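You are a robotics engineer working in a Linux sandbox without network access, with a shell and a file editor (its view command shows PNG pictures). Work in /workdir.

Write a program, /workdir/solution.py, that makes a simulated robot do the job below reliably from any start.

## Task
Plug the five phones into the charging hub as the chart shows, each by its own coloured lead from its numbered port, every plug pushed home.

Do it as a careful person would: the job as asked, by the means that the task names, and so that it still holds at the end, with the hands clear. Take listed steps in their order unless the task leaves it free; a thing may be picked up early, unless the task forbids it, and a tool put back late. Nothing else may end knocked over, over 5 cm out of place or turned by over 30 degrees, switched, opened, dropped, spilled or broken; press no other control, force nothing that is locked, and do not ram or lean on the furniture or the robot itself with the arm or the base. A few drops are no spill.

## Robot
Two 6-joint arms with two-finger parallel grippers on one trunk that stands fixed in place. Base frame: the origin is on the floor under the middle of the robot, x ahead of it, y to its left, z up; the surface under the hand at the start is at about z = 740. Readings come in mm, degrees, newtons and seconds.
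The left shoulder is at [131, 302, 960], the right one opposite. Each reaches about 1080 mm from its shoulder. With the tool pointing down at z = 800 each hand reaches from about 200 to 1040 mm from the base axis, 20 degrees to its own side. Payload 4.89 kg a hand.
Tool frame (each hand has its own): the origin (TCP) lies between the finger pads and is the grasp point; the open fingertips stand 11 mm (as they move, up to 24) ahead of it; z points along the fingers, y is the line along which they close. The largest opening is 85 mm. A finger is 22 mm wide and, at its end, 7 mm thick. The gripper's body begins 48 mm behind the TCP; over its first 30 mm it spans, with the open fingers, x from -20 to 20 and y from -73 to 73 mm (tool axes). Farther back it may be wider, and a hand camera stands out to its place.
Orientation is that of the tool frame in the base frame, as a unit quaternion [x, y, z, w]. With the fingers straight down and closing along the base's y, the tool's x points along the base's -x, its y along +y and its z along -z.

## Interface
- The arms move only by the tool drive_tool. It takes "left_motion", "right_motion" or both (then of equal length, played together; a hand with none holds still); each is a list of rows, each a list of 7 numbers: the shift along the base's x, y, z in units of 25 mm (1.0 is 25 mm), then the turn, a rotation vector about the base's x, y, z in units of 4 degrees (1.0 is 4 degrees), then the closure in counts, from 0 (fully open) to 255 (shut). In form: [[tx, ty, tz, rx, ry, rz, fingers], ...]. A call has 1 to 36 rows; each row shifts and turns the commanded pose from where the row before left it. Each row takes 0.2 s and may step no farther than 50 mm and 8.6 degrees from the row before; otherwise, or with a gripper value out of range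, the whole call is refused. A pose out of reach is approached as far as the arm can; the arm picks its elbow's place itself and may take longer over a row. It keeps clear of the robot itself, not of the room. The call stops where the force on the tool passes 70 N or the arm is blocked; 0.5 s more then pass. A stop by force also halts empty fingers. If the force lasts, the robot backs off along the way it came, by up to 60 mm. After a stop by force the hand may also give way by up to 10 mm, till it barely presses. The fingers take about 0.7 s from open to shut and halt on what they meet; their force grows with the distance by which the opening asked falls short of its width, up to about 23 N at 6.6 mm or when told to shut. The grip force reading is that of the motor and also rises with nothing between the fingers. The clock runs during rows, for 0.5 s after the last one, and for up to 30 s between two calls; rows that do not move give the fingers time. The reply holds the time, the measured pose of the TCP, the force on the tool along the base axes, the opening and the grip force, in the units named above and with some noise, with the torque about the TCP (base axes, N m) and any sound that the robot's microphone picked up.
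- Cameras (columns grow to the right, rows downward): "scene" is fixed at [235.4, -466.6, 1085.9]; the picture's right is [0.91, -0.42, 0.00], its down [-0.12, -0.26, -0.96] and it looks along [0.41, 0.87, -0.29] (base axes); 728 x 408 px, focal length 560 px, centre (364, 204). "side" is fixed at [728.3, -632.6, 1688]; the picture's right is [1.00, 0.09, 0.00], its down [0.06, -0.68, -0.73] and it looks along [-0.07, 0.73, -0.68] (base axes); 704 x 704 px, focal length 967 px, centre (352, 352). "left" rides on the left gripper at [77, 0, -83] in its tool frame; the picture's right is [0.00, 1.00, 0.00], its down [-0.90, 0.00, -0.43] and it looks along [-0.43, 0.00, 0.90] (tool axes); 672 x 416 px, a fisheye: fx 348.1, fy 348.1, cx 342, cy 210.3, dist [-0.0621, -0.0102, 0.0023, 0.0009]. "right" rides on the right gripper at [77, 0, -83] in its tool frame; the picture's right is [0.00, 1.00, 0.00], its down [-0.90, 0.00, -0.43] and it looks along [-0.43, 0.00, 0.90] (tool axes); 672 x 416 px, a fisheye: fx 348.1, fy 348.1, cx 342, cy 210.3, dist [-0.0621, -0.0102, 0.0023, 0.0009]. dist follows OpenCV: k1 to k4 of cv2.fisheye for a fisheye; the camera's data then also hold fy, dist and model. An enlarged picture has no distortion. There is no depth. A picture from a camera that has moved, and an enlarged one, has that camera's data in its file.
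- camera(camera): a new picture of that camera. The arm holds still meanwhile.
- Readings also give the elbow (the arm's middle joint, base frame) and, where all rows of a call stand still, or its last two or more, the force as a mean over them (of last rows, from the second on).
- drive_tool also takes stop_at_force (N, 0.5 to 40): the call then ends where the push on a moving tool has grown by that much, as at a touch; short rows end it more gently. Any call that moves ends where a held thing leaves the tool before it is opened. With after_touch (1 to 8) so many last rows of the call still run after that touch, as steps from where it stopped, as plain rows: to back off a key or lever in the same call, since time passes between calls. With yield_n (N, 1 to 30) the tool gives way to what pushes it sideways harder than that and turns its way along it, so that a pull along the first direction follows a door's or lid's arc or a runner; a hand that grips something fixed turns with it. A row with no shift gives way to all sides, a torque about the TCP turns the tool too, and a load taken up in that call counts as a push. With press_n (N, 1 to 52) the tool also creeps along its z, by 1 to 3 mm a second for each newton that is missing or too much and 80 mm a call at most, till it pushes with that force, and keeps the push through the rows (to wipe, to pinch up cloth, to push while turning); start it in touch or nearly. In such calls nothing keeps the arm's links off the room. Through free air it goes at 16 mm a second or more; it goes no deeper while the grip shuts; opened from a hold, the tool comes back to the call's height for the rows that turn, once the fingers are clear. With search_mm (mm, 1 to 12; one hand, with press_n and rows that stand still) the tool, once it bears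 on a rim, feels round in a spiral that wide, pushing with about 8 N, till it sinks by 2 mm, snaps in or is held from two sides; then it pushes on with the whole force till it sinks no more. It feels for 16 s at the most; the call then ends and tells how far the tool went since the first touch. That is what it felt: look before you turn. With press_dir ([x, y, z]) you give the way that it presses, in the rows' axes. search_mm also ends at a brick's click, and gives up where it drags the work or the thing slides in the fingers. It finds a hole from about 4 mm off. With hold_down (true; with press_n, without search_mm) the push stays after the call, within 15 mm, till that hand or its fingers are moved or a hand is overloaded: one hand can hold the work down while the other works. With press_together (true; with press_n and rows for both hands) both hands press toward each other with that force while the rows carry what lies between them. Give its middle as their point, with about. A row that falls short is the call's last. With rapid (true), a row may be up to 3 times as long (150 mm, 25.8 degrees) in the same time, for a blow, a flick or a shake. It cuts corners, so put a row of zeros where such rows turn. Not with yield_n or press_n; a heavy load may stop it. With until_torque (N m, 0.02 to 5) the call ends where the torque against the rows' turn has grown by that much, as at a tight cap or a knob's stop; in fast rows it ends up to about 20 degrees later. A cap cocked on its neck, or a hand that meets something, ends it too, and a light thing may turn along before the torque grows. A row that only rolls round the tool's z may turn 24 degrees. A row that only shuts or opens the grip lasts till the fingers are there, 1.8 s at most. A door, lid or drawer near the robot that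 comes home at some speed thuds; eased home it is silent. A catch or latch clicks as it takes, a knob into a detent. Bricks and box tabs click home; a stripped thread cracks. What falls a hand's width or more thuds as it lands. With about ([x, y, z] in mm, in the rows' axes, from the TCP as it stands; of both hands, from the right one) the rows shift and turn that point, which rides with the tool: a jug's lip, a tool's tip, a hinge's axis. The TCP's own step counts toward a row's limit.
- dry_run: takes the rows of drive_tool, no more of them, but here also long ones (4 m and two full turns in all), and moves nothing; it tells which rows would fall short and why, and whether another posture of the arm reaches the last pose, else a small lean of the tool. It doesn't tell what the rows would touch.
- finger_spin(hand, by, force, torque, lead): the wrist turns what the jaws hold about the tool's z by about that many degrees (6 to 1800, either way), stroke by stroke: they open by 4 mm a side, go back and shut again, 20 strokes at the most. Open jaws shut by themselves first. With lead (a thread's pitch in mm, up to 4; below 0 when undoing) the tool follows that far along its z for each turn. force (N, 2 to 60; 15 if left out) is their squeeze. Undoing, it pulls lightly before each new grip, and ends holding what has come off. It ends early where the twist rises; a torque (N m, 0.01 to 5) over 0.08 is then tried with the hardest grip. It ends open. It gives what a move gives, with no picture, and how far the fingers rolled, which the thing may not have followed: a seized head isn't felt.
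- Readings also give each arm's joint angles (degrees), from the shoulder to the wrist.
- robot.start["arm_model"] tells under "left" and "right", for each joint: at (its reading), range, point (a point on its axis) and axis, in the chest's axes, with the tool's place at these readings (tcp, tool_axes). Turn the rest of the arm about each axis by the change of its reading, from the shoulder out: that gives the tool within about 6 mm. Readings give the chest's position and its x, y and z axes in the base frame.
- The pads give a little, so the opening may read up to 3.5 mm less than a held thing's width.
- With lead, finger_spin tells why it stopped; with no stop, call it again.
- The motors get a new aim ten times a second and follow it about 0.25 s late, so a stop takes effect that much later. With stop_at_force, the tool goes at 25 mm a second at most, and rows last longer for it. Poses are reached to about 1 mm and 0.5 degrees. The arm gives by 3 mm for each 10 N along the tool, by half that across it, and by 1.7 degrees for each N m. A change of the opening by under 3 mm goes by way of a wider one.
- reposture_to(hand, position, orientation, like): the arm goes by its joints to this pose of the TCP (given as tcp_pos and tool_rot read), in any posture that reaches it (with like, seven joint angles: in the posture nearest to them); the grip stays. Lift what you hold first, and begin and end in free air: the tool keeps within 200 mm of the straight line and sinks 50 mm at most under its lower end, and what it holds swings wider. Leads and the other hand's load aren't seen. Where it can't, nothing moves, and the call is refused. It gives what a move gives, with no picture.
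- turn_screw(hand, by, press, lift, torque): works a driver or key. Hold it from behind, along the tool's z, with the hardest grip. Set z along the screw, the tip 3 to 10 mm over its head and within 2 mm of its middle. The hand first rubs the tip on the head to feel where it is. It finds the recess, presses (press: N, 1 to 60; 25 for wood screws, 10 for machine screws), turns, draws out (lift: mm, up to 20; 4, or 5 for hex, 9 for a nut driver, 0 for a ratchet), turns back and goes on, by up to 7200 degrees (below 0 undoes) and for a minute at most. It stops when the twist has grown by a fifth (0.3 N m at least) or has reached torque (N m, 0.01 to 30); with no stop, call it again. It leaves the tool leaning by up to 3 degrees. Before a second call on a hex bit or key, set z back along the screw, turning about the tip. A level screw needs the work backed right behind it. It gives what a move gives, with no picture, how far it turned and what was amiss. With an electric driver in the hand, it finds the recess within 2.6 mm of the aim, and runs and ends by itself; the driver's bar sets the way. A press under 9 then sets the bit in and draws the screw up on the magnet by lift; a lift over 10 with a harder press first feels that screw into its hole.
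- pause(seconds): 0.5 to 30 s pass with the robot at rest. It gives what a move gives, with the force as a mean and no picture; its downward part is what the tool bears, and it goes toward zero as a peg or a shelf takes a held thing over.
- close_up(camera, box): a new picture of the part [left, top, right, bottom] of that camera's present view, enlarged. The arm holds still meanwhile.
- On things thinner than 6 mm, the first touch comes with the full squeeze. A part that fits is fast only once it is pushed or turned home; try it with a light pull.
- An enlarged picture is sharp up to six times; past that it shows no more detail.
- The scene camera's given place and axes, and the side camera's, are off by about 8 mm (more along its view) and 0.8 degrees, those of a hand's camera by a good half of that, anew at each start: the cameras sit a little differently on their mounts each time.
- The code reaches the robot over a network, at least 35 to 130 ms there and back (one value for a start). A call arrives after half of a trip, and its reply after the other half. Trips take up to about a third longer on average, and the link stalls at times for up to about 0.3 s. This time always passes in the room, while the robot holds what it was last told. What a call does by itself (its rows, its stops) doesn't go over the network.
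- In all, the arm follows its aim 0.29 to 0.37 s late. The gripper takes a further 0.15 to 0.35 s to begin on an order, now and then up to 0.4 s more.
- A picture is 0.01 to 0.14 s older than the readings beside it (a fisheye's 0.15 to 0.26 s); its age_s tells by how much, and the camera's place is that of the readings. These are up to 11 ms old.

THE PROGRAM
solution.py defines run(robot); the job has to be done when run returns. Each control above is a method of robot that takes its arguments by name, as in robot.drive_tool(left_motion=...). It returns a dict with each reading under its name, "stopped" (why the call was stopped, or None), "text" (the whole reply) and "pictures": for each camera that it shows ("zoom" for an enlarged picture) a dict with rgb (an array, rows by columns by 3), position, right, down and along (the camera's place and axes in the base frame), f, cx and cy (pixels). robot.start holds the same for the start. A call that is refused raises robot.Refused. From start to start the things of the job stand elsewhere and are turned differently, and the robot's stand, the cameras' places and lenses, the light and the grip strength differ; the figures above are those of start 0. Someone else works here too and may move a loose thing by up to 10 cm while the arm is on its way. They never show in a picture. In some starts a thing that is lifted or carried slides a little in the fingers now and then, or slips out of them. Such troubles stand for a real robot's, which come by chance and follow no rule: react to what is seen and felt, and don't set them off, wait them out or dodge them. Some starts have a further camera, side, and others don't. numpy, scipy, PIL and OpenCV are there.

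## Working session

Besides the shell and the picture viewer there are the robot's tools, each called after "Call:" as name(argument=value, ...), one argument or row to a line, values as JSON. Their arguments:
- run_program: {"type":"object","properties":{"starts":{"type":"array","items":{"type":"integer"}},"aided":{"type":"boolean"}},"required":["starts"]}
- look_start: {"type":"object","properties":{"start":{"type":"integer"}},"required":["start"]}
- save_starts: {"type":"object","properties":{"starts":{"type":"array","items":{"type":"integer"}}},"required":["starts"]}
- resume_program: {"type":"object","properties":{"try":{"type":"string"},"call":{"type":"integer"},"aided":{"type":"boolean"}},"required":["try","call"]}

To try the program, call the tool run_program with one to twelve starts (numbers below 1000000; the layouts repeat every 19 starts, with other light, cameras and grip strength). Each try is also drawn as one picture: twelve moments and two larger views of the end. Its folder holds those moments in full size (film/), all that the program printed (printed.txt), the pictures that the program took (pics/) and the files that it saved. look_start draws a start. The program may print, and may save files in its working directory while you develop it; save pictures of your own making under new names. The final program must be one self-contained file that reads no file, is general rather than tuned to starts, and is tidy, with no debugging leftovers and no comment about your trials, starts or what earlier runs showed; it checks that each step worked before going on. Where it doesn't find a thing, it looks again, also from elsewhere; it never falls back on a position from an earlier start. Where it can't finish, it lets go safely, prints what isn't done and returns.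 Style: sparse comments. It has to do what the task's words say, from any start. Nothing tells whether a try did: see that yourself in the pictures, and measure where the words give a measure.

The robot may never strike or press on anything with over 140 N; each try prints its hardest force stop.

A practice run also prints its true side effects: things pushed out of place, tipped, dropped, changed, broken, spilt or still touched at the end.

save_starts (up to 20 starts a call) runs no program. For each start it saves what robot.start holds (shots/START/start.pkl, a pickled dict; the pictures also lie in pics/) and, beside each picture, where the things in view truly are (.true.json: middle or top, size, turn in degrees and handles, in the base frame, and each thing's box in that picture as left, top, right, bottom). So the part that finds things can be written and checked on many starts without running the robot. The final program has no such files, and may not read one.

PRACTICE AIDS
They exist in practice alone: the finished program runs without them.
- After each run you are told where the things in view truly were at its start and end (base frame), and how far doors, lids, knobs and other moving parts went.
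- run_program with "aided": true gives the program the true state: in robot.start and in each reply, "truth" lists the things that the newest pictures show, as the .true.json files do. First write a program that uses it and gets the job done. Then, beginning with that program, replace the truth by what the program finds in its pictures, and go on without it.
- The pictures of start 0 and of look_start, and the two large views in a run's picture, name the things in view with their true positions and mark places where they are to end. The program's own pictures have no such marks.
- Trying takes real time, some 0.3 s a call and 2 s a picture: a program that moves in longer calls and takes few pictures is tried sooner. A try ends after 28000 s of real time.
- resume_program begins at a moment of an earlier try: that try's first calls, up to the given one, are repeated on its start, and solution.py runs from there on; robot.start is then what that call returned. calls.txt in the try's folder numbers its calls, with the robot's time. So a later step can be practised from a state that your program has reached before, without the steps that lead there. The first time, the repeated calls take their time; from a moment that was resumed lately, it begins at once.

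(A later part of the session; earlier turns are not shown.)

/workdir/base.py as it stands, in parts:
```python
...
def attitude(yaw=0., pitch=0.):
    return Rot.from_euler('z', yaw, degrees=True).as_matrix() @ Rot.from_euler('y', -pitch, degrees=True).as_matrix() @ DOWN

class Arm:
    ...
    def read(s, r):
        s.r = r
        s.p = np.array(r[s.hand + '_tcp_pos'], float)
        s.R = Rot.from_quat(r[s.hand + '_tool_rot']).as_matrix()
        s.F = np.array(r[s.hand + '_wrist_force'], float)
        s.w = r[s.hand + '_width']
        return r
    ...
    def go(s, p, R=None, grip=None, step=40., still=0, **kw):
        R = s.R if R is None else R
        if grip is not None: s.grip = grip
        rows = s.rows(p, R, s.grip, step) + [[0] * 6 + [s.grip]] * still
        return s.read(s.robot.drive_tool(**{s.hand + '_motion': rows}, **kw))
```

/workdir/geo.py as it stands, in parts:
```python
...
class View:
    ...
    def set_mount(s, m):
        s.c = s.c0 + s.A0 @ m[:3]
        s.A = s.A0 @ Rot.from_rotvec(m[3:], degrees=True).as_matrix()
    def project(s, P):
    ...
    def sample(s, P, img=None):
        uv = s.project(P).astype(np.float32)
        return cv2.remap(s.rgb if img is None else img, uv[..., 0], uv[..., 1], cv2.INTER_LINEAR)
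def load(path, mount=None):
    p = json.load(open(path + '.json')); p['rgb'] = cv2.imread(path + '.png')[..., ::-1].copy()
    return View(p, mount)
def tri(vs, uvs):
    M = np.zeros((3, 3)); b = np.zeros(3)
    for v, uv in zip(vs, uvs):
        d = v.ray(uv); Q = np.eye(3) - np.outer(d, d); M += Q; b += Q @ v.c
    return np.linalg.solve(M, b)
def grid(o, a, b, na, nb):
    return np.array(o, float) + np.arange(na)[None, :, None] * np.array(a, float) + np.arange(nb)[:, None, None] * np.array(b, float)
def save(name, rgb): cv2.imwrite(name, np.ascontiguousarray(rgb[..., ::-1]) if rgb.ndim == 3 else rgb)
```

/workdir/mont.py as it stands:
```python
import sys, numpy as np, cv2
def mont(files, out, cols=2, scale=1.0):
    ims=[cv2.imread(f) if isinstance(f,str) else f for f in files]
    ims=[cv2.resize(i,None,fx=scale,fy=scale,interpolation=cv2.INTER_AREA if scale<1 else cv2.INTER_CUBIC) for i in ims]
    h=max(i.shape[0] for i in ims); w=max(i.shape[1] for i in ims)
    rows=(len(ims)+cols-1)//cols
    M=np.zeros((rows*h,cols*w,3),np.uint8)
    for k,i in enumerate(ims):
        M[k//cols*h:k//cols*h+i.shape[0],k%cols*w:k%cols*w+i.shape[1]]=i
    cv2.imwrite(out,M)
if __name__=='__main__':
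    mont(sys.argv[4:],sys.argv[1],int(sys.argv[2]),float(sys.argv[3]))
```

Call:
run_program(
  starts=[0,3,6,7,15,18],
)

```text
start 0: the program ran to its end; ended at 12 s after 11 calls; force stops 0; side effects: none; picture: runs/003_start0/film.png
truly, at the start (base frame, mm): red charging lead middle [545.0, 560.0, 742.0]; wide red plug middle [648.0, 531.0, 744.0], turned -85.0 degrees; narrow red plug middle [640.0, 606.0, 744.0], turned -85.0 degrees; green charging lead middle [531.0, 329.0, 742.0]; wide green plug middle [627.0, 375.0, 744.0], turned -86.0 degrees; narrow green plug middle [634.0, 299.0, 744.0], turned -86.0 degrees; blue charging lead middle [554.0, 290.0, 743.0]; wide blue plug middle [656.0, 259.0, 744.0], turned -86.0 degrees; narrow blue plug middle [650.0, 335.0, 744.0], turned -86.0 degrees; yellow charging lead middle [450.0, 245.0, 744.0]; wide yellow plug middle [535.0, 303.0, 745.0], turned -78.0 degrees; narrow yellow plug middle [558.0, 235.0, 744.0], turned -78.0 degrees; orange charging lead middle [547.0, -23.0, 742.0]; wide orange plug middle [619.0, 39.0, 744.0], turned -56.0 degrees; narrow orange plug middle [660.0, -25.0, 744.0], turned -56.0 degrees; spray pump middle [520.0, -80.0, 784.0], turned -90.0 degrees
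truly, at the end (base frame, mm): red charging lead middle [545.0, 560.0, 742.0]; wide red plug middle [648.0, 531.0, 744.0], turned -85.0 degrees; narrow red plug middle [640.0, 606.0, 744.0], turned -85.0 degrees; green charging lead middle [531.0, 329.0, 742.0]; wide green plug middle [627.0, 375.0, 744.0], turned -86.0 degrees; narrow green plug middle [634.0, 299.0, 744.0], turned -86.0 degrees; blue charging lead middle [554.0, 290.0, 743.0]; wide blue plug middle [656.0, 259.0, 744.0], turned -86.0 degrees; narrow blue plug middle [650.0, 335.0, 744.0], turned -86.0 degrees; yellow charging lead middle [450.0, 245.0, 744.0]; wide yellow plug middle [535.0, 303.0, 745.0], turned -78.0 degrees; narrow yellow plug middle [558.0, 235.0, 744.0], turned -78.0 degrees; orange charging lead middle [547.0, -23.0, 742.0]; wide orange plug middle [619.0, 39.0, 744.0], turned -56.0 degrees; narrow orange plug middle [660.0, -25.0, 744.0], turned -56.0 degrees; spray pump middle [520.0, -80.0, 784.0], turned -90.0 degrees

start 3: the program ran to its end; ended at 13 s after 11 calls; force stops 0; side effects: none; picture: runs/003_start3/film.png
truly, at the start (base frame, mm): red charging lead middle [470.0, 434.0, 743.0]; wide red plug middle [573.0, 464.0, 745.0], turned -53.0 degrees; narrow red plug middle [527.0, 524.0, 744.0], turned -53.0 degrees; green charging lead middle [593.0, 451.0, 742.0]; wide green plug middle [700.0, 448.0, 744.0], turned -113.0 degrees; narrow green plug middle [670.0, 378.0, 744.0], turned -113.0 degrees; blue charging lead middle [562.0, 280.0, 742.0]; wide blue plug middle [645.0, 213.0, 744.0], turned -108.0 degrees; narrow blue plug middle [668.0, 286.0, 744.0], turned -108.0 degrees; yellow charging lead middle [489.0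, 79.0, 742.0]; wide yellow plug middle [558.0, 161.0, 744.0], turned -61.0 degrees; narrow yellow plug middle [594.0, 94.0, 744.0], turned -61.0 degrees; orange charging lead middle [608.0, 82.0, 742.0]; wide orange plug middle [709.0, 123.0, 744.0], turned -130.0 degrees; narrow orange plug middle [660.0, 65.0, 744.0], turned -130.0 degrees; spray pump middle [520.0, -130.0, 784.0], turned -90.0 degrees
truly, at the end (base frame, mm): red charging lead middle [470.0, 434.0, 743.0]; wide red plug middle [573.0, 464.0, 745.0], turned -53.0 degrees; narrow red plug middle [527.0, 524.0, 744.0], turned -53.0 degrees; green charging lead middle [593.0, 451.0, 742.0]; wide green plug middle [700.0, 448.0, 744.0], turned -113.0 degrees; narrow green plug middle [670.0, 378.0, 744.0], turned -113.0 degrees; blue charging lead middle [562.0, 280.0, 742.0]; wide blue plug middle [645.0, 213.0, 744.0], turned -108.0 degrees; narrow blue plug middle [668.0, 286.0, 744.0], turned -108.0 degrees; yellow charging lead middle [489.0, 79.0, 742.0]; wide yellow plug middle [558.0, 161.0, 744.0], turned -61.0 degrees; narrow yellow plug middle [594.0, 94.0, 744.0], turned -61.0 degrees; orange charging lead middle [608.0, 82.0, 742.0]; wide orange plug middle [709.0, 123.0, 744.0], turned -130.0 degrees; narrow orange plug middle [660.0, 65.0, 744.0], turned -130.0 degrees; spray pump middle [520.0, -130.0, 784.0], turned -90.0 degrees

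start 6: the program ran to its end; ended at 13 s after 11 calls; force stops 0; side effects: none; picture: runs/003_start6/film.png
truly, at the start (base frame, mm): red charging lead middle [486.0, 584.0, 743.0]; wide red plug middle [578.0, 529.0, 745.0], turned -100.0 degrees; narrow red plug middle [590.0, 603.0, 744.0], turned -99.0 degrees; green charging lead middle [559.0, 549.0, 742.0]; wide green plug middle [663.0, 520.0, 744.0], turned -127.0 degrees; narrow green plug middle [614.0, 461.0, 744.0], turned -125.0 degrees; blue charging lead middle [577.0, 340.0, 742.0]; wide blue plug middle [681.0, 312.0, 744.0], turned -84.0 degrees; narrow blue plug middle [672.0, 388.0, 744.0], turned -84.0 degrees; yellow charging lead middle [597.0, 210.0, 742.0]; wide yellow plug middle [703.0, 194.0, 744.0], turned -120.0 degrees; narrow yellow plug middle [664.0, 128.0, 744.0], turned -120.0 degrees; orange charging lead middle [450.0, 80.0, 742.0]; wide orange plug middle [555.0, 102.0, 744.0], turned -99.0 degrees; narrow orange plug middle [542.0, 27.0, 744.0], turned -99.0 degrees; spray pump middle [520.0, -80.0, 784.0], turned -90.0 degrees
truly, at the end (base frame, mm): red charging lead middle [486.0, 584.0, 743.0]; wide red plug middle [578.0, 529.0, 745.0], turned -100.0 degrees; narrow red plug middle [590.0, 603.0, 744.0], turned -99.0 degrees; green charging lead middle [559.0, 549.0, 742.0]; wide green plug middle [663.0, 520.0, 744.0], turned -127.0 degrees; narrow green plug middle [614.0, 461.0, 744.0], turned -125.0 degrees; blue charging lead middle [577.0, 340.0, 742.0]; wide blue plug middle [681.0, 312.0, 744.0], turned -84.0 degrees; narrow blue plug middle [672.0, 388.0, 744.0], turned -84.0 degrees; yellow charging lead middle [597.0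, 210.0, 742.0]; wide yellow plug middle [703.0, 194.0, 744.0], turned -120.0 degrees; narrow yellow plug middle [664.0, 128.0, 744.0], turned -120.0 degrees; orange charging lead middle [450.0, 80.0, 742.0]; wide orange plug middle [555.0, 102.0, 744.0], turned -99.0 degrees; narrow orange plug middle [542.0, 27.0, 744.0], turned -99.0 degrees; spray pump middle [520.0, -80.0, 784.0], turned -90.0 degrees

start 7: the program ran to its end; ended at 14 s after 11 calls; force stops 0; side effects: none; picture: runs/003_start7/film.png
truly, at the start (base frame, mm): red charging lead middle [672.0, 654.0, 742.0]; wide red plug middle [774.0, 620.0, 744.0], turned -88.0 degrees; narrow red plug middle [770.0, 696.0, 744.0], turned -88.0 degrees; green charging lead middle [608.0, 425.0, 744.0]; wide green plug middle [679.0, 506.0, 744.0], turned -61.0 degrees; narrow green plug middle [712.0, 439.0, 744.0], turned -63.0 degrees; blue charging lead middle [617.0, 338.0, 744.0]; wide blue plug middle [721.0, 308.0, 744.0], turned -84.0 degrees; narrow blue plug middle [710.0, 382.0, 744.0], turned -83.0 degrees; yellow charging lead middle [711.0, 172.0, 742.0]; wide yellow plug middle [810.0, 214.0, 744.0], turned -88.0 degrees; narrow yellow plug middle [811.0, 138.0, 744.0], turned -88.0 degrees; orange charging lead middle [639.0, 36.0, 742.0]; wide orange plug middle [711.0, 109.0, 744.0], turned -58.0 degrees; narrow orange plug middle [750.0, 44.0, 744.0], turned -58.0 degrees; spray pump middle [620.0, -30.0, 784.0], turned -90.0 degrees
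truly, at the end (base frame, mm): red charging lead middle [672.0, 654.0, 742.0]; wide red plug middle [774.0, 620.0, 744.0], turned -88.0 degrees; narrow red plug middle [770.0, 696.0, 744.0], turned -88.0 degrees; green charging lead middle [608.0, 425.0, 744.0]; wide green plug middle [679.0, 506.0, 744.0], turned -61.0 degrees; narrow green plug middle [712.0, 439.0, 744.0], turned -63.0 degrees; blue charging lead middle [617.0, 338.0, 744.0]; wide blue plug middle [721.0, 308.0, 744.0], turned -84.0 degrees; narrow blue plug middle [710.0, 382.0, 744.0], turned -83.0 degrees; yellow charging lead middle [711.0, 172.0, 742.0]; wide yellow plug middle [810.0, 214.0, 744.0], turned -88.0 degrees; narrow yellow plug middle [811.0, 138.0, 744.0], turned -88.0 degrees; orange charging lead middle [639.0, 36.0, 742.0]; wide orange plug middle [711.0, 109.0, 744.0], turned -58.0 degrees; narrow orange plug middle [750.0, 44.0, 744.0], turned -58.0 degrees; spray pump middle [620.0, -30.0, 784.0], turned -90.0 degrees

start 15: the program ran to its end; ended at 13 s after 11 calls; force stops 0; side effects: none; picture: runs/003_start15/film.png
truly, at the start (base frame, mm): red charging lead middle [583.0, 584.0, 742.0]; wide red plug middle [690.0, 592.0, 744.0], turned -67.0 degrees; narrow red plug middle [657.0, 660.0, 744.0], turned -65.0 degrees; green charging lead middle [572.0, 503.0, 744.0]; wide green plug middle [674.0, 500.0, 744.0], turned -115.0 degrees; narrow green plug middle [654.0, 430.0, 744.0], turned -117.0 degrees; blue charging lead middle [514.0, 315.0, 742.0]; wide blue plug middle [620.0, 294.0, 744.0], turned -80.0 degrees; narrow blue plug middle [605.0, 369.0, 744.0], turned -80.0 degrees; yellow charging lead middle [526.0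, 184.0, 742.0]; wide yellow plug middle [626.0, 225.0, 744.0], turned -89.0 degrees; narrow yellow plug middle [626.0, 149.0, 744.0], turned -89.0 degrees; orange charging lead middle [454.0, 109.0, 743.0]; wide orange plug middle [532.0, 182.0, 745.0], turned -68.0 degrees; narrow orange plug middle [560.0, 111.0, 744.0], turned -68.0 degrees; spray pump middle [520.0, -80.0, 784.0], turned -90.0 degrees
truly, at the end (base frame, mm): red charging lead middle [583.0, 584.0, 742.0]; wide red plug middle [690.0, 592.0, 744.0], turned -67.0 degrees; narrow red plug middle [657.0, 660.0, 744.0], turned -65.0 degrees; green charging lead middle [572.0, 503.0, 744.0]; wide green plug middle [674.0, 500.0, 744.0], turned -115.0 degrees; narrow green plug middle [654.0, 430.0, 744.0], turned -117.0 degrees; blue charging lead middle [514.0, 315.0, 742.0]; wide blue plug middle [620.0, 294.0, 744.0], turned -80.0 degrees; narrow blue plug middle [605.0, 369.0, 744.0], turned -80.0 degrees; yellow charging lead middle [526.0, 184.0, 742.0]; wide yellow plug middle [626.0, 225.0, 744.0], turned -89.0 degrees; narrow yellow plug middle [626.0, 149.0, 744.0], turned -89.0 degrees; orange charging lead middle [454.0, 109.0, 743.0]; wide orange plug middle [532.0, 182.0, 745.0], turned -68.0 degrees; narrow orange plug middle [560.0, 111.0, 744.0], turned -68.0 degrees; spray pump middle [520.0, -80.0, 784.0], turned -90.0 degrees

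start 18: the program ran to its end; ended at 13 s after 11 calls; force stops 0; side effects: none; picture: runs/003_start18/film.png
truly, at the start (base frame, mm): red charging lead middle [685.0, 526.0, 742.0]; wide red plug middle [792.0, 520.0, 744.0], turned -72.0 degrees; narrow red plug middle [768.0, 592.0, 744.0], turned -72.0 degrees; green charging lead middle [608.0, 380.0, 742.0]; wide green plug middle [715.0, 382.0, 744.0], turned -110.0 degrees; narrow green plug middle [688.0, 311.0, 744.0], turned -110.0 degrees; blue charging lead middle [686.0, 349.0, 744.0]; wide blue plug middle [781.0, 302.0, 744.0], turned -93.0 degrees; narrow blue plug middle [784.0, 378.0, 744.0], turned -93.0 degrees; yellow charging lead middle [684.0, 156.0, 742.0]; wide yellow plug middle [773.0, 216.0, 744.0], turned -77.0 degrees; narrow yellow plug middle [789.0, 142.0, 744.0], turned -77.0 degrees; orange charging lead middle [656.0, -17.0, 742.0]; wide orange plug middle [747.0, 36.0, 744.0], turned -78.0 degrees; narrow orange plug middle [762.0, -38.0, 744.0], turned -78.0 degrees; spray pump middle [620.0, -80.0, 784.0], turned -90.0 degrees
truly, at the end (base frame, mm): red charging lead middle [685.0, 526.0, 742.0]; wide red plug middle [792.0, 520.0, 744.0], turned -72.0 degrees; narrow red plug middle [768.0, 592.0, 744.0], turned -72.0 degrees; green charging lead middle [608.0, 380.0, 742.0]; wide green plug middle [715.0, 382.0, 744.0], turned -110.0 degrees; narrow green plug middle [688.0, 311.0, 744.0], turned -110.0 degrees; blue charging lead middle [686.0, 349.0, 744.0]; wide blue plug middle [781.0, 302.0, 744.0], turned -93.0 degrees; narrow blue plug middle [784.0, 378.0, 744.0], turned -93.0 degrees; yellow charging lead middle [684.0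, 156.0, 742.0]; wide yellow plug middle [773.0, 216.0, 744.0], turned -77.0 degrees; narrow yellow plug middle [789.0, 142.0, 744.0], turned -77.0 degrees; orange charging lead middle [656.0, -17.0, 742.0]; wide orange plug middle [747.0, 36.0, 744.0], turned -78.0 degrees; narrow orange plug middle [762.0, -38.0, 744.0], turned -78.0 degrees; spray pump middle [620.0, -80.0, 784.0], turned -90.0 degrees
```

```bash
cd /workdir; ls runs/003_start0/pics/*.png; python3 mont.py v/a.png 3 0.8 $(for s in 0 6 7; do ls runs/003_start$s/pics/*.png | grep -v 000_ | sed -n '1p;2p;4p'; done)
```

```text
runs/003_start0/pics/000_left.png
runs/003_start0/pics/000_right.png
runs/003_start0/pics/000_scene.png
runs/003_start0/pics/000_side.png
runs/003_start0/pics/003_left.png
runs/003_start0/pics/006_left.png
runs/003_start0/pics/008_left.png
runs/003_start0/pics/010_left.png
runs/003_start0/pics/013_left.png
```

View /workdir/v/a.png

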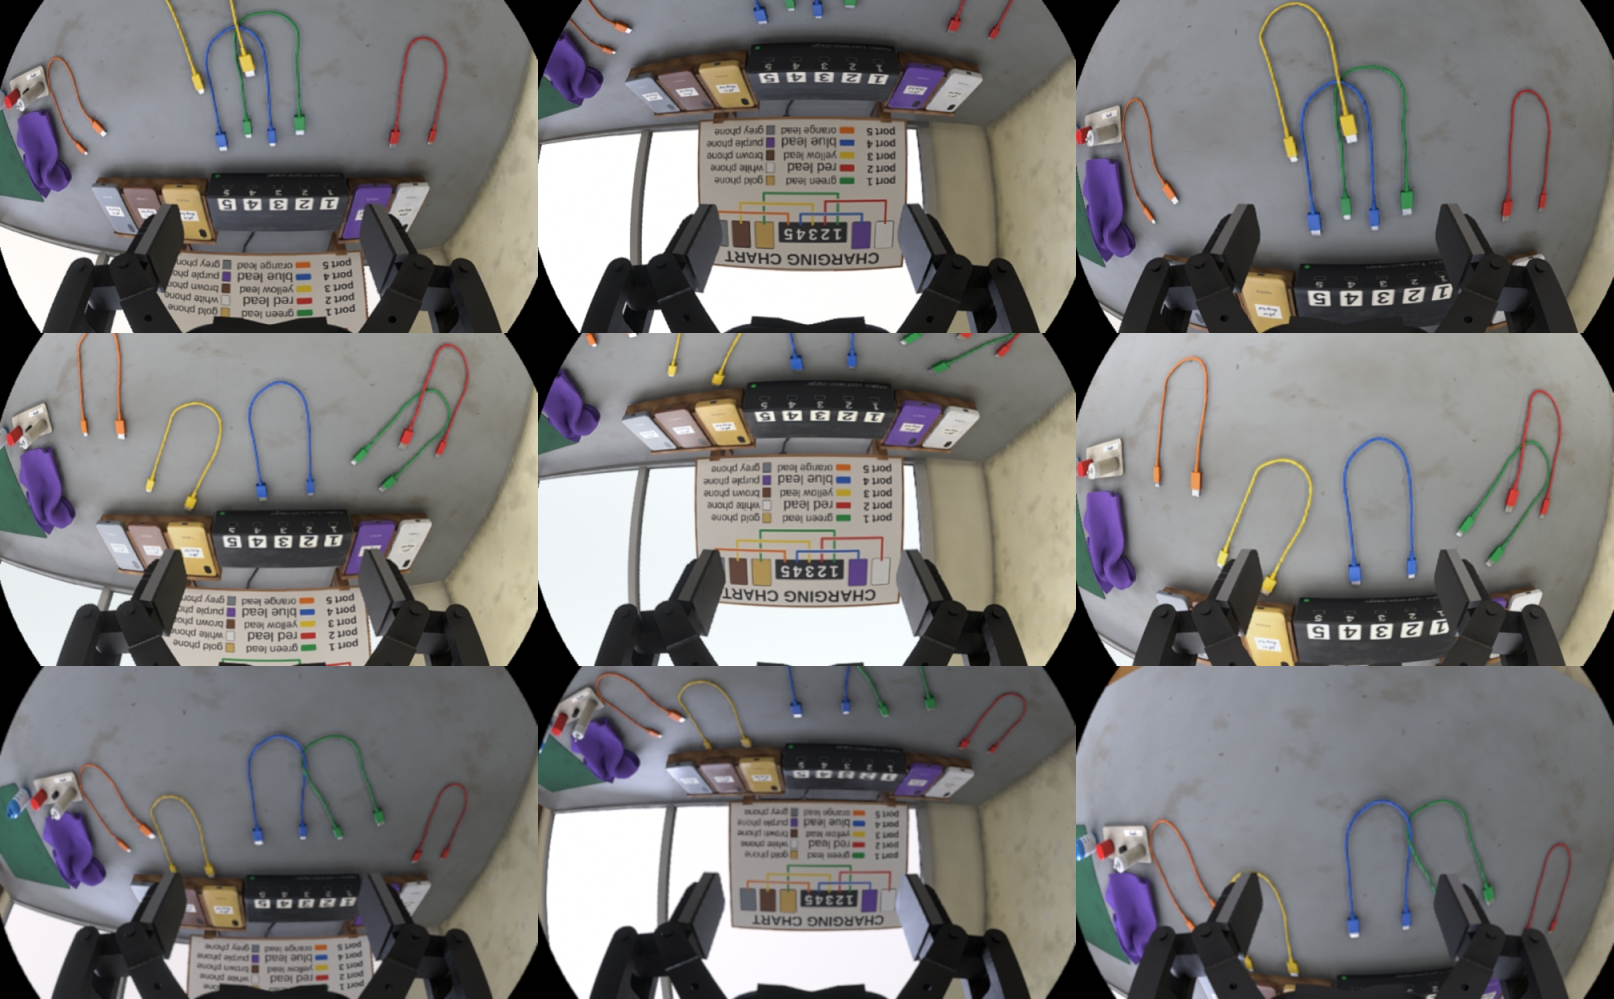

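```bash
cd /workdir; python3 - <<'E'
from geo import *
d='runs/003_start0/pics/'
a,b=load(d+'003_left'),load(d+'006_left')
d='runs/002_start0/pics/'
c,e,z=load(d+'003_left'),load(d+'018_left'),load(d+'007_zoom')
for zz in range(778,800,2):
    G=grid([728,460,zz],[0,-.5,0],[.5,0,0],460,90)
    i,j=a.sample(G).mean(2),c.sample(G).mean(2)
    print(zz,round(np.corrcoef(i[:,100:360].ravel(),j[:,100:360].ravel())[0,1],3),end='; ')
top=b.sample(grid([920,680,788],[0,-.5,0],[-.5,0,0],1500,480))
front=load(d+'006_left').sample(grid([728,680,800],[0,-.5,0],[0,0,-.5],1500,130))
t=np.radians(15)
ch=b.sample(grid(np.array([909,560,809])+np.array([np.sin(t),0,np.cos(t)])*330,[0,-1,0],[-np.sin(t),0,-np.cos(t)],450,370))
ch=np.pad(ch,((0,0),(0,1050),(0,0)))
save('v/a.png',np.vstack([top,front,ch]))
E
```

```text
778 0.581; 780 0.542; 782 0.521; 784 0.568; 786 0.642; 788 0.729; 790 0.817; 792 0.887; 794 0.902; 796 0.877; 798 0.822; 
```

View /workdir/v/a.png

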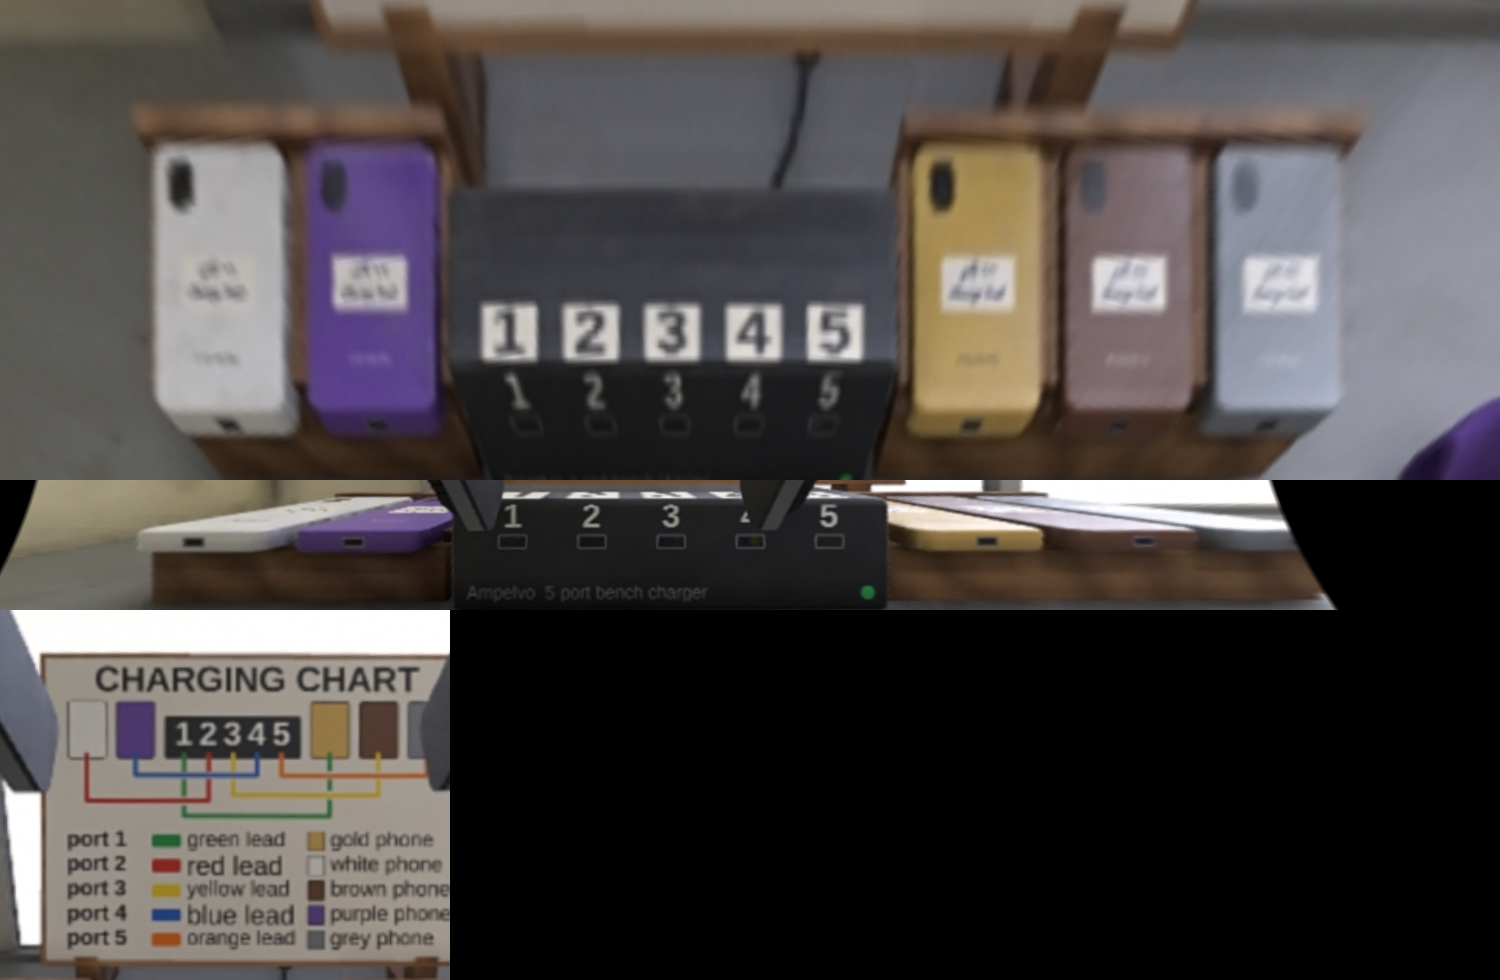

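```bash
cd /workdir; cat > exp.py <<'E'
CAM = np.array([77., 0, -83])
AX = np.array([[0, 1, 0], [-0.902, 0, -0.431], [-0.431, 0, 0.902]]).T
def nominal(arm):
    A = arm.R @ AX
    return View(dict(rgb=None, f=348.1, cx=342, cy=210.3, dist=[-0.0621, -0.0102, 0.0023, 0.0009], model='fisheye', position=arm.p + arm.R @ CAM, right=A[:, 0], down=A[:, 1], along=A[:, 2]))
def zoom(arm, P, half):
    u, v = nominal(arm).project(P)
    u = np.clip(u, half, 672 - half); v = np.clip(v, half, 416 - half)
    return arm.robot.close_up(camera='left', box=[int(u - half), int(v - half), int(u + half), int(v + half)])
def aim(arm, P, yaw, pitch, dist, off=0.):
    R = attitude(yaw, pitch)
    d = R @ np.array([-np.sin(np.radians(25.5 + off)), 0, np.cos(np.radians(25.5 + off))])
    p = np.array(P) - d * dist - R @ CAM
    arm.go(p, R, still=2)
    return p
E
cat base.py geo.py exp.py > solution.py; cat >> solution.py <<'E'

def run(robot):
    L, Rr = Arm(robot, 'left'), Arm(robot, 'right')
    Rr.go([400, -330, 1080], attitude())
    L.go([560, 330, 900], attitude(0, 25))
    H = np.array([728, 344, 769.])
    for yaw, pitch, dist in [(0, 40, 220), (30, 35, 220), (-30, 35, 220), (0, 10, 220), (0, 30, 330)]:
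        print(aim(L, H, yaw, pitch, dist))
        zoom(L, H, 150 * 220 / dist)
        zoom(L, H, 56)
    G = np.array([728, 184, 769.])
    for yaw, pitch, dist in [(0, 40, 170), (25, 10, 190)]:
        print(aim(L, G, yaw, pitch, dist))
        zoom(L, G, 56)
    for P in ([648, 531, 744.], [640, 606, 744.]):
        L.go(L.p + [0, 0, 40])
        for yaw, pitch, dist in [(5, -25, 190), (5, 20, 170), (-85, 30, 170), (-140, 10, 190)]:
            print(aim(L, np.array(P), yaw, pitch, dist))
            zoom(L, np.array(P), 60)
        L.go([600, 560, 880], attitude(-70, 0))
        L.go([600, 560, 880], attitude(0, 0))
    for g in (0, 120, 160, 180, 200, 220, 255):
        L.go([560, 460, 790], attitude(), grip=g, still=5)
        L.go([560, 460, 768 if g else 760])
        r = L.go([560, 460, 745], stop_at_force=4, step=1.5)
        print(g, L.w, L.p, L.F, r['stopped'])
        L.read(robot.pause(seconds=0.6))
        print('   ', L.p, L.F)
        L.go([560, 460, 790])
E
```

```text
(no output)
```

Call:
run_program(
  starts=[0],
)

```text
start 0: the program ran to its end; ended at 101 s after 78 calls; force stops 0; side effects: none; picture: runs/004_start0/film.png
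truly, at the start (base frame, mm): red charging lead middle [545.0, 560.0, 742.0]; wide red plug middle [648.0, 531.0, 744.0], turned -85.0 degrees; narrow red plug middle [640.0, 606.0, 744.0], turned -85.0 degrees; green charging lead middle [531.0, 329.0, 742.0]; wide green plug middle [627.0, 375.0, 744.0], turned -86.0 degrees; narrow green plug middle [634.0, 299.0, 744.0], turned -86.0 degrees; blue charging lead middle [554.0, 290.0, 743.0]; wide blue plug middle [656.0, 259.0, 744.0], turned -86.0 degrees; narrow blue plug middle [650.0, 335.0, 744.0], turned -86.0 degrees; yellow charging lead middle [450.0, 245.0, 744.0]; wide yellow plug middle [535.0, 303.0, 745.0], turned -78.0 degrees; narrow yellow plug middle [558.0, 235.0, 744.0], turned -78.0 degrees; orange charging lead middle [547.0, -23.0, 742.0]; wide orange plug middle [619.0, 39.0, 744.0], turned -56.0 degrees; narrow orange plug middle [660.0, -25.0, 744.0], turned -56.0 degrees; spray pump middle [520.0, -80.0, 784.0], turned -90.0 degrees
truly, at the end (base frame, mm): red charging lead middle [545.0, 560.0, 742.0]; wide red plug middle [648.0, 531.0, 744.0], turned -85.0 degrees; narrow red plug middle [640.0, 606.0, 744.0], turned -85.0 degrees; green charging lead middle [531.0, 329.0, 742.0]; wide green plug middle [627.0, 375.0, 744.0], turned -86.0 degrees; narrow green plug middle [634.0, 299.0, 744.0], turned -86.0 degrees; blue charging lead middle [554.0, 290.0, 743.0]; wide blue plug middle [656.0, 259.0, 744.0], turned -86.0 degrees; narrow blue plug middle [650.0, 335.0, 744.0], turned -86.0 degrees; yellow charging lead middle [450.0, 245.0, 744.0]; wide yellow plug middle [535.0, 303.0, 745.0], turned -78.0 degrees; narrow yellow plug middle [558.0, 235.0, 744.0], turned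 -78.0 degrees; orange charging lead middle [547.0, -23.0, 742.0]; wide orange plug middle [619.0, 39.0, 744.0], turned -56.0 degrees; narrow orange plug middle [660.0, -25.0, 744.0], turned -56.0 degrees; purple customer phone middle [795.0, 505.0, 776.0], turned -90.0 degrees
[640.14531413 344.         846.14547055]
[658.02800398 303.60164926 853.50894915]
[658.02800398 384.39835074 853.50894915]
[690.48834547 344.         879.73728022]
[564.22231385 344.         922.53394967]
[685.64337768 184.         825.41080842]
[709.79176372 175.50935998 855.31381467]
[680.9245756  533.88052712 826.2276129 ]
[627.56946865 529.21256012 811.49563844]
[645.21820693 562.79604027 806.90895176]
[663.39026633 543.9139668  830.31381467]
[672.9245756  608.88052712 826.2276129 ]
[619.56946865 604.21256012 811.49563844]
[637.21820693 637.79604027 806.90895176]
[655.39026633 618.9139668  830.31381467]
0 85.2 [560.1 459.7 750.8] [-0.4 -0.4  1.4] stopped in row 8 (left hand): the force on the tool changed by as much as was asked; the commanded pose now lies on the row's line, as far along as the tool got
    [560.1 459.9 750.9] [-0.3 -0.4  0.1]
120 45.1 [559.4 460.9 761.7] [-0.5 -0.7  0.4] stopped in row 7 (left hand): the force on the tool changed by as much as was asked; the commanded pose now lies on the row's line, as far along as the tool got
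    [559.4 460.9 761.7] [-0.1  0.7  0.4]
160 31.2 [559.2 459.7 763.5] [ 0.5 -1.2  1. ] stopped in row 5 (left hand): the force on the tool changed by as much as was asked; the commanded pose now lies on the row's line, as far along as the tool got
    [559.3 459.7 763.6] [-1.2 -0.8  0.1]
180 25.6 [559.9 459.9 763.9] [ 1.1 -0.9  0.1] stopped in row 6 (left hand): the force on the tool changed by as much as was asked; the commanded pose now lies on the row's line, as far along as the tool got
    [559.9 459.9 764. ] [0.1 0.6 1. ]
200 18.6 [560.1 461.  764.1] [ 0.  -0.3 -0.4] stopped in row 6 (left hand): the force on the tool changed by as much as was asked; the commanded pose now lies on the row's line, as far along as the tool got
    [560.1 461.  764.1] [-0.5  0.5  0.8]
220 11.2 [560.1 459.3 764.3] [ 0.5  0.7 -0.2] stopped in row 5 (left hand): the force on the tool changed by as much as was asked; the commanded pose now lies on the row's line, as far along as the tool got
    [560.1 459.3 764.3] [-0.2  0.2 -0.5]
255 0.2 [559.9 460.8 763.7] [1.  0.  1.1] stopped in row 5 (left hand): the force on the tool changed by as much as was asked; the commanded pose now lies on the row's line, as far along as the tool got
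    [559.9 460.8 763.7] [-1.   0.3  0.2]
```

```bash
cd /workdir; ls runs/004_start0/pics/*zoom.png | xargs -n1 basename | tr '\n' ' '; python3 mont.py v/a.png 4 0.66 $(ls runs/004_start0/pics/*zoom.png | sed -n '1p;2p;4p;8p;11,20p')
```

```text
005_zoom.png 006_zoom.png 008_zoom.png 009_zoom.png 011_zoom.png 012_zoom.png 015_zoom.png 016_zoom.png 018_zoom.png 019_zoom.png 021_zoom.png 024_zoom.png 027_zoom.png 030_zoom.png 032_zoom.png 035_zoom.png 041_zoom.png 044_zoom.png 046_zoom.png 049_zoom.png 
```

View /workdir/v/a.png

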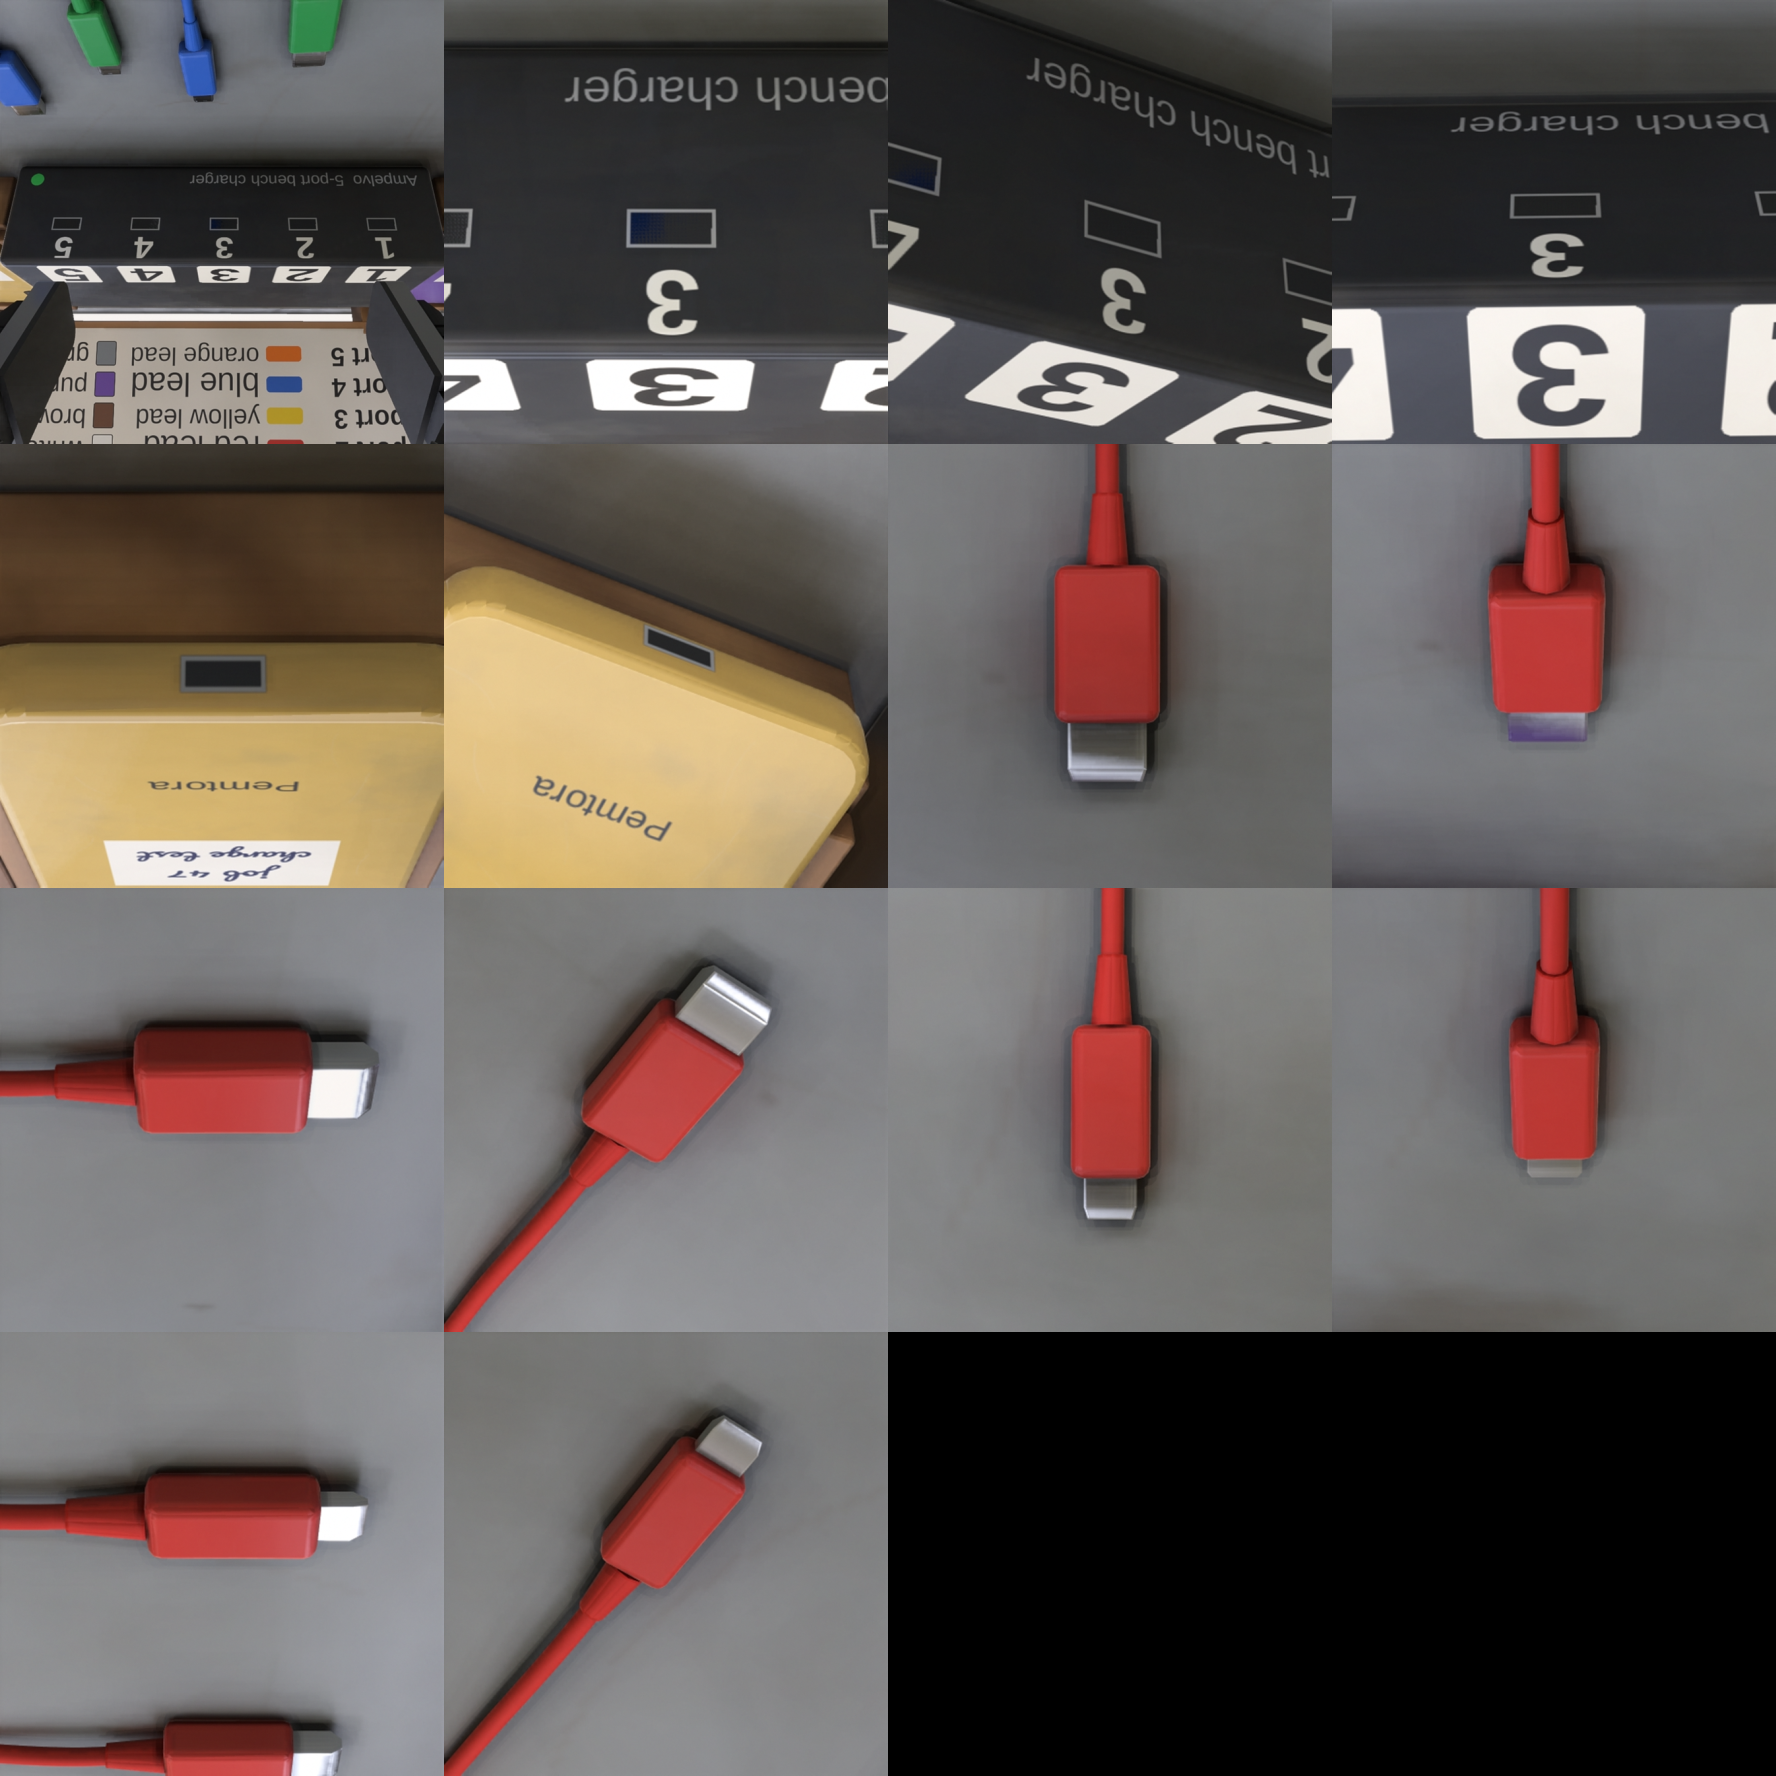

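```bash
cd /workdir; cat > cal_t.py <<'E'
from geo import *
from scipy.optimize import least_squares
import glob
def rect_mask(w,h,res,W,H):
    x=(np.arange(W)-(W-1)/2)*res; y=(np.arange(H)-(H-1)/2)*res
    return np.clip((h/2-abs(y))/res+.5,0,1)[:,None]*np.clip((w/2-abs(x))/res+.5,0,1)[None]
def port_spot(v,P,size,reach=6,res=.1,side=np.array([0,1.,0])):
    w,h=size
    W,H=int((w+3)/res)|1,int((h+3)/res)|1
    rim=rect_mask(w+1.4,h+1.4,res,W,H)-rect_mask(w,h,res,W,H)
    inn=rect_mask(w,h,res,W,H)-rect_mask(w-1.8,h-1.8,res,W,H)
    T=(rim/rim.sum()-inn/inn.sum()).astype(np.float32)
    n=int(reach/res)
    up=np.array([0,0,1.])
    G=grid(P-side*res*(W//2+n)-up*res*(H//2+n),side*res,up*res,W+2*n,H+2*n)
    I=v.sample(G,v.rgb.min(2).astype(np.float32))
    S=cv2.GaussianBlur(cv2.matchTemplate(I,T,cv2.TM_CCORR),(0,0),1.)
    j,i=np.unravel_index(S[1:-1,1:-1].argmax(),S[1:-1,1:-1].shape); j+=1;i+=1
    di=(S[j,i+1]-S[j,i-1])/(2*(2*S[j,i]-S[j,i+1]-S[j,i-1]));dj=(S[j+1,i]-S[j-1,i])/(2*(2*S[j,i]-S[j+1,i]-S[j-1,i]))
    Q=P+side*res*(i+di-n)+up*res*(j+dj-n)
    return Q,S[j,i],I
if __name__=='__main__':
    fs=sorted(glob.glob('runs/004_start0/pics/*zoom.png'))
    vs=[load(f[:-4]) for f in fs]
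    H=np.array([728,344,769.])
    best=max((port_spot(vs[1],H,(w,h))[1],w,h) for w in np.arange(12,14.5,.1) for h in np.arange(4.5,6.5,.1)); print(best)
    b2=max((port_spot(vs[10],H-[0,160,0],(w,h))[1],w,h) for w in np.arange(8,10.5,.1) for h in np.arange(2.8,5,.1)); print(b2)
    obs=[]
    for k,v in enumerate(vs[:10]):
        for j in ([-2,-1,0,1,2] if k%2==0 else [0]):
            Q,s,_=port_spot(v,H+[0,40*j,0],best[1:]); print(k,j,Q.round(2),round(s))
            if s>15: obs.append((v,j+2,v.project(Q)))
    for v in vs[10:12]:
        Q,s,_=port_spot(v,H-[0,160,0],b2[1:]); print(Q,s); obs.append((v,5,v.project(Q)))
    def res(x):
        r=[]
        for v,j,uv in obs:
            v.set_mount(x[:6]); P=x[6+3*j:9+3*j]
            r.append((v.project(P)-uv)/v.f*np.linalg.norm(P-v.c))
        return np.concatenate(r)
    x0=np.concatenate([np.zeros(6)]+[H+[0,40*j,0] for j in (-2,-1,0,1,2,-4)])
    s=least_squares(res,x0,loss='soft_l1',f_scale=.1)
    np.set_printoptions(suppress=True,precision=3,linewidth=150)
    print(s.x[:6]);print(s.x[6:].reshape(-1,3));print(s.fun.reshape(-1,2).T, s.fun.std())
    print(np.sqrt(np.diag(np.linalg.inv(s.jac.T@s.jac)))[:9]*0.1)
    np.save('m0.npy',s.x[:6])
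E
python3 cal_t.py
```

```text
(np.float32(83.72384), np.float64(13.099999999999996), np.float64(5.4999999999999964))
(np.float32(49.491398), np.float64(9.299999999999995), np.float64(3.5000000000000004))
0 -2 [728.   264.38 769.57] 55
0 -1 [728.   304.25 769.54] 53
0 0 [728.   344.16 769.51] 55
0 1 [728.   384.11 769.5 ] 48
0 2 [728.   424.11 769.46] 44
1 0 [728.   344.2  769.54] 84
2 -2 [728.   265.5  768.95] 58
2 -1 [728.   305.55 768.95] 56
2 0 [728.   345.66 768.93] 50
2 1 [728.   385.76 768.94] 51
2 2 [728.   425.95 768.92] 46
3 0 [728.   345.87 768.99] 56
4 -2 [728.   261.47 768.16] 47
4 -1 [728.   301.59 768.13] 50
4 0 [728.   341.74 768.08] 51
4 1 [728.   381.97 768.06] 53
4 2 [728.   422.24 768.01] 50
5 0 [728.   341.8  768.16] 54
6 -2 [728.   261.77 763.86] 47
6 -1 [728.   302.78 763.83] 49
6 0 [728.   343.86 763.74] 46
6 1 [728.   384.99 763.66] 48
6 2 [728.   426.19 763.6 ] 44
7 0 [728.   343.96 763.71] 57
8 -2 [728.   263.92 768.74] 62
8 -1 [728.   304.01 768.75] 64
8 0 [728.   344.12 768.73] 61
8 1 [728.   384.26 768.74] 57
8 2 [728.   424.43 768.71] 56
9 0 [728.   344.18 768.66] 66
[728.         183.95005265 769.51287162] 49.491398
[728.         185.54529808 763.40061036] 63.151054
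[ 1.67   4.668 -6.613  0.187 -0.109  0.065]
[[724.85  264.815 775.11 ]
 [724.759 305.009 775.215]
 [724.603 345.218 775.355]
 [724.6   385.302 775.396]
 [724.539 425.437 775.48 ]
 [724.128 185.194 775.77 ]]
[[-0.26  -0.248 -0.198 -0.246 -0.23  -0.233  0.028 -0.003  0.052  0.009  0.027 -0.129 -0.006  0.015  0.05   0.063  0.124  0.001  0.333  0.231  0.167
   0.03  -0.041  0.069 -0.005  0.002  0.05  -0.005  0.007 -0.012 -0.118  0.082]
 [-0.145 -0.099 -0.054 -0.047 -0.006 -0.075 -0.006  0.03   0.095  0.116  0.183 -0.005  0.178  0.125  0.08   0.026 -0.018  0.03   0.035 -0.011 -0.057
  -0.036 -0.054 -0.038 -0.001 -0.021 -0.019 -0.045 -0.032  0.032 -0.036  0.065]] 0.11010581171056462
[0.189 0.187 0.676 0.025 0.028 0.322 0.286 0.261 0.428]
```

```bash
cd /workdir; cat > plug_t.py <<'E'
from geo import *
from scipy.optimize import least_squares
import glob
np.set_printoptions(suppress=True,precision=2,linewidth=150)
m=np.load('m0.npy')
fs=sorted(glob.glob('runs/004_start0/pics/*zoom.png'))
vs=[load(f[:-4],m) for f in fs[12:]]
def support(n,d):
    # n: (k,3) plug frame directions; returns support of body and of boot
    L,W,T,r,bl,r0,r1=d
    body=abs(n)@np.array([L/2-r,W/2-r,T/2-r])+r
    rad=np.hypot(n[:,1],n[:,2])
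    boot=np.maximum(-L/2*n[:,0]+r0*rad,-(L/2+bl)*n[:,0]+r1*rad)
    return body,boot
for sub,P,W in ((vs[:4],[648,531,744.],16),(vs[4:],[640,606,744.],12)):
    pts=[]
    for v in sub:
        I=v.rgb.astype(np.float32); c=I[...,0]-I[...,1:].max(2)
        mk=(c/(I[...,0]+5)>.38).astype(np.uint8)
        mk=cv2.morphologyEx(mk,cv2.MORPH_OPEN,cv2.getStructuringElement(cv2.MORPH_ELLIPSE,(9,9)))
        big=cv2.morphologyEx(mk,cv2.MORPH_OPEN,cv2.getStructuringElement(cv2.MORPH_ELLIPSE,(85,85)))
        n,lab,st,ce=cv2.connectedComponentsWithStats(big); k=1+np.argmin(np.linalg.norm(ce[1:]-336,axis=1))
        pts.append(ce[k])
    c=tri(sub,pts); print(c)
    ims=[]
    a=np.radians(5); ex=np.array([np.cos(a),np.sin(a),0]);ey=np.array([-np.sin(a),np.cos(a),0])
    for v in sub[:1]:
        im=v.sample(grid(c*[1,1,0]+[0,0,744.5]-ex*35-ey*12.5,ex*.05,ey*.05,1300,500)); ims.append(im)
    v=sub[2]
    im=v.sample(grid(c*[1,1,0]+[0,0,744.]-ex*35+[0,0,12.5],ex*.05,[0,0,-.05],1300,500)); ims.append(im)
    o=np.vstack(ims).copy()
    for x in range(0,1300,100): cv2.line(o,(x,0),(x,1000),(0,255,255),1)
    for y in range(50,1000,100): cv2.line(o,(0,y),(1300,y),(0,255,255),1)
    save(f'v/p{W}.png',o)
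E
python3 plug_t.py; python3 mont.py v/a.png 2 0.6 v/p16.png v/p12.png
```

```text
[648.14 530.85 742.75]
[641.64 606.68 742.53]
```

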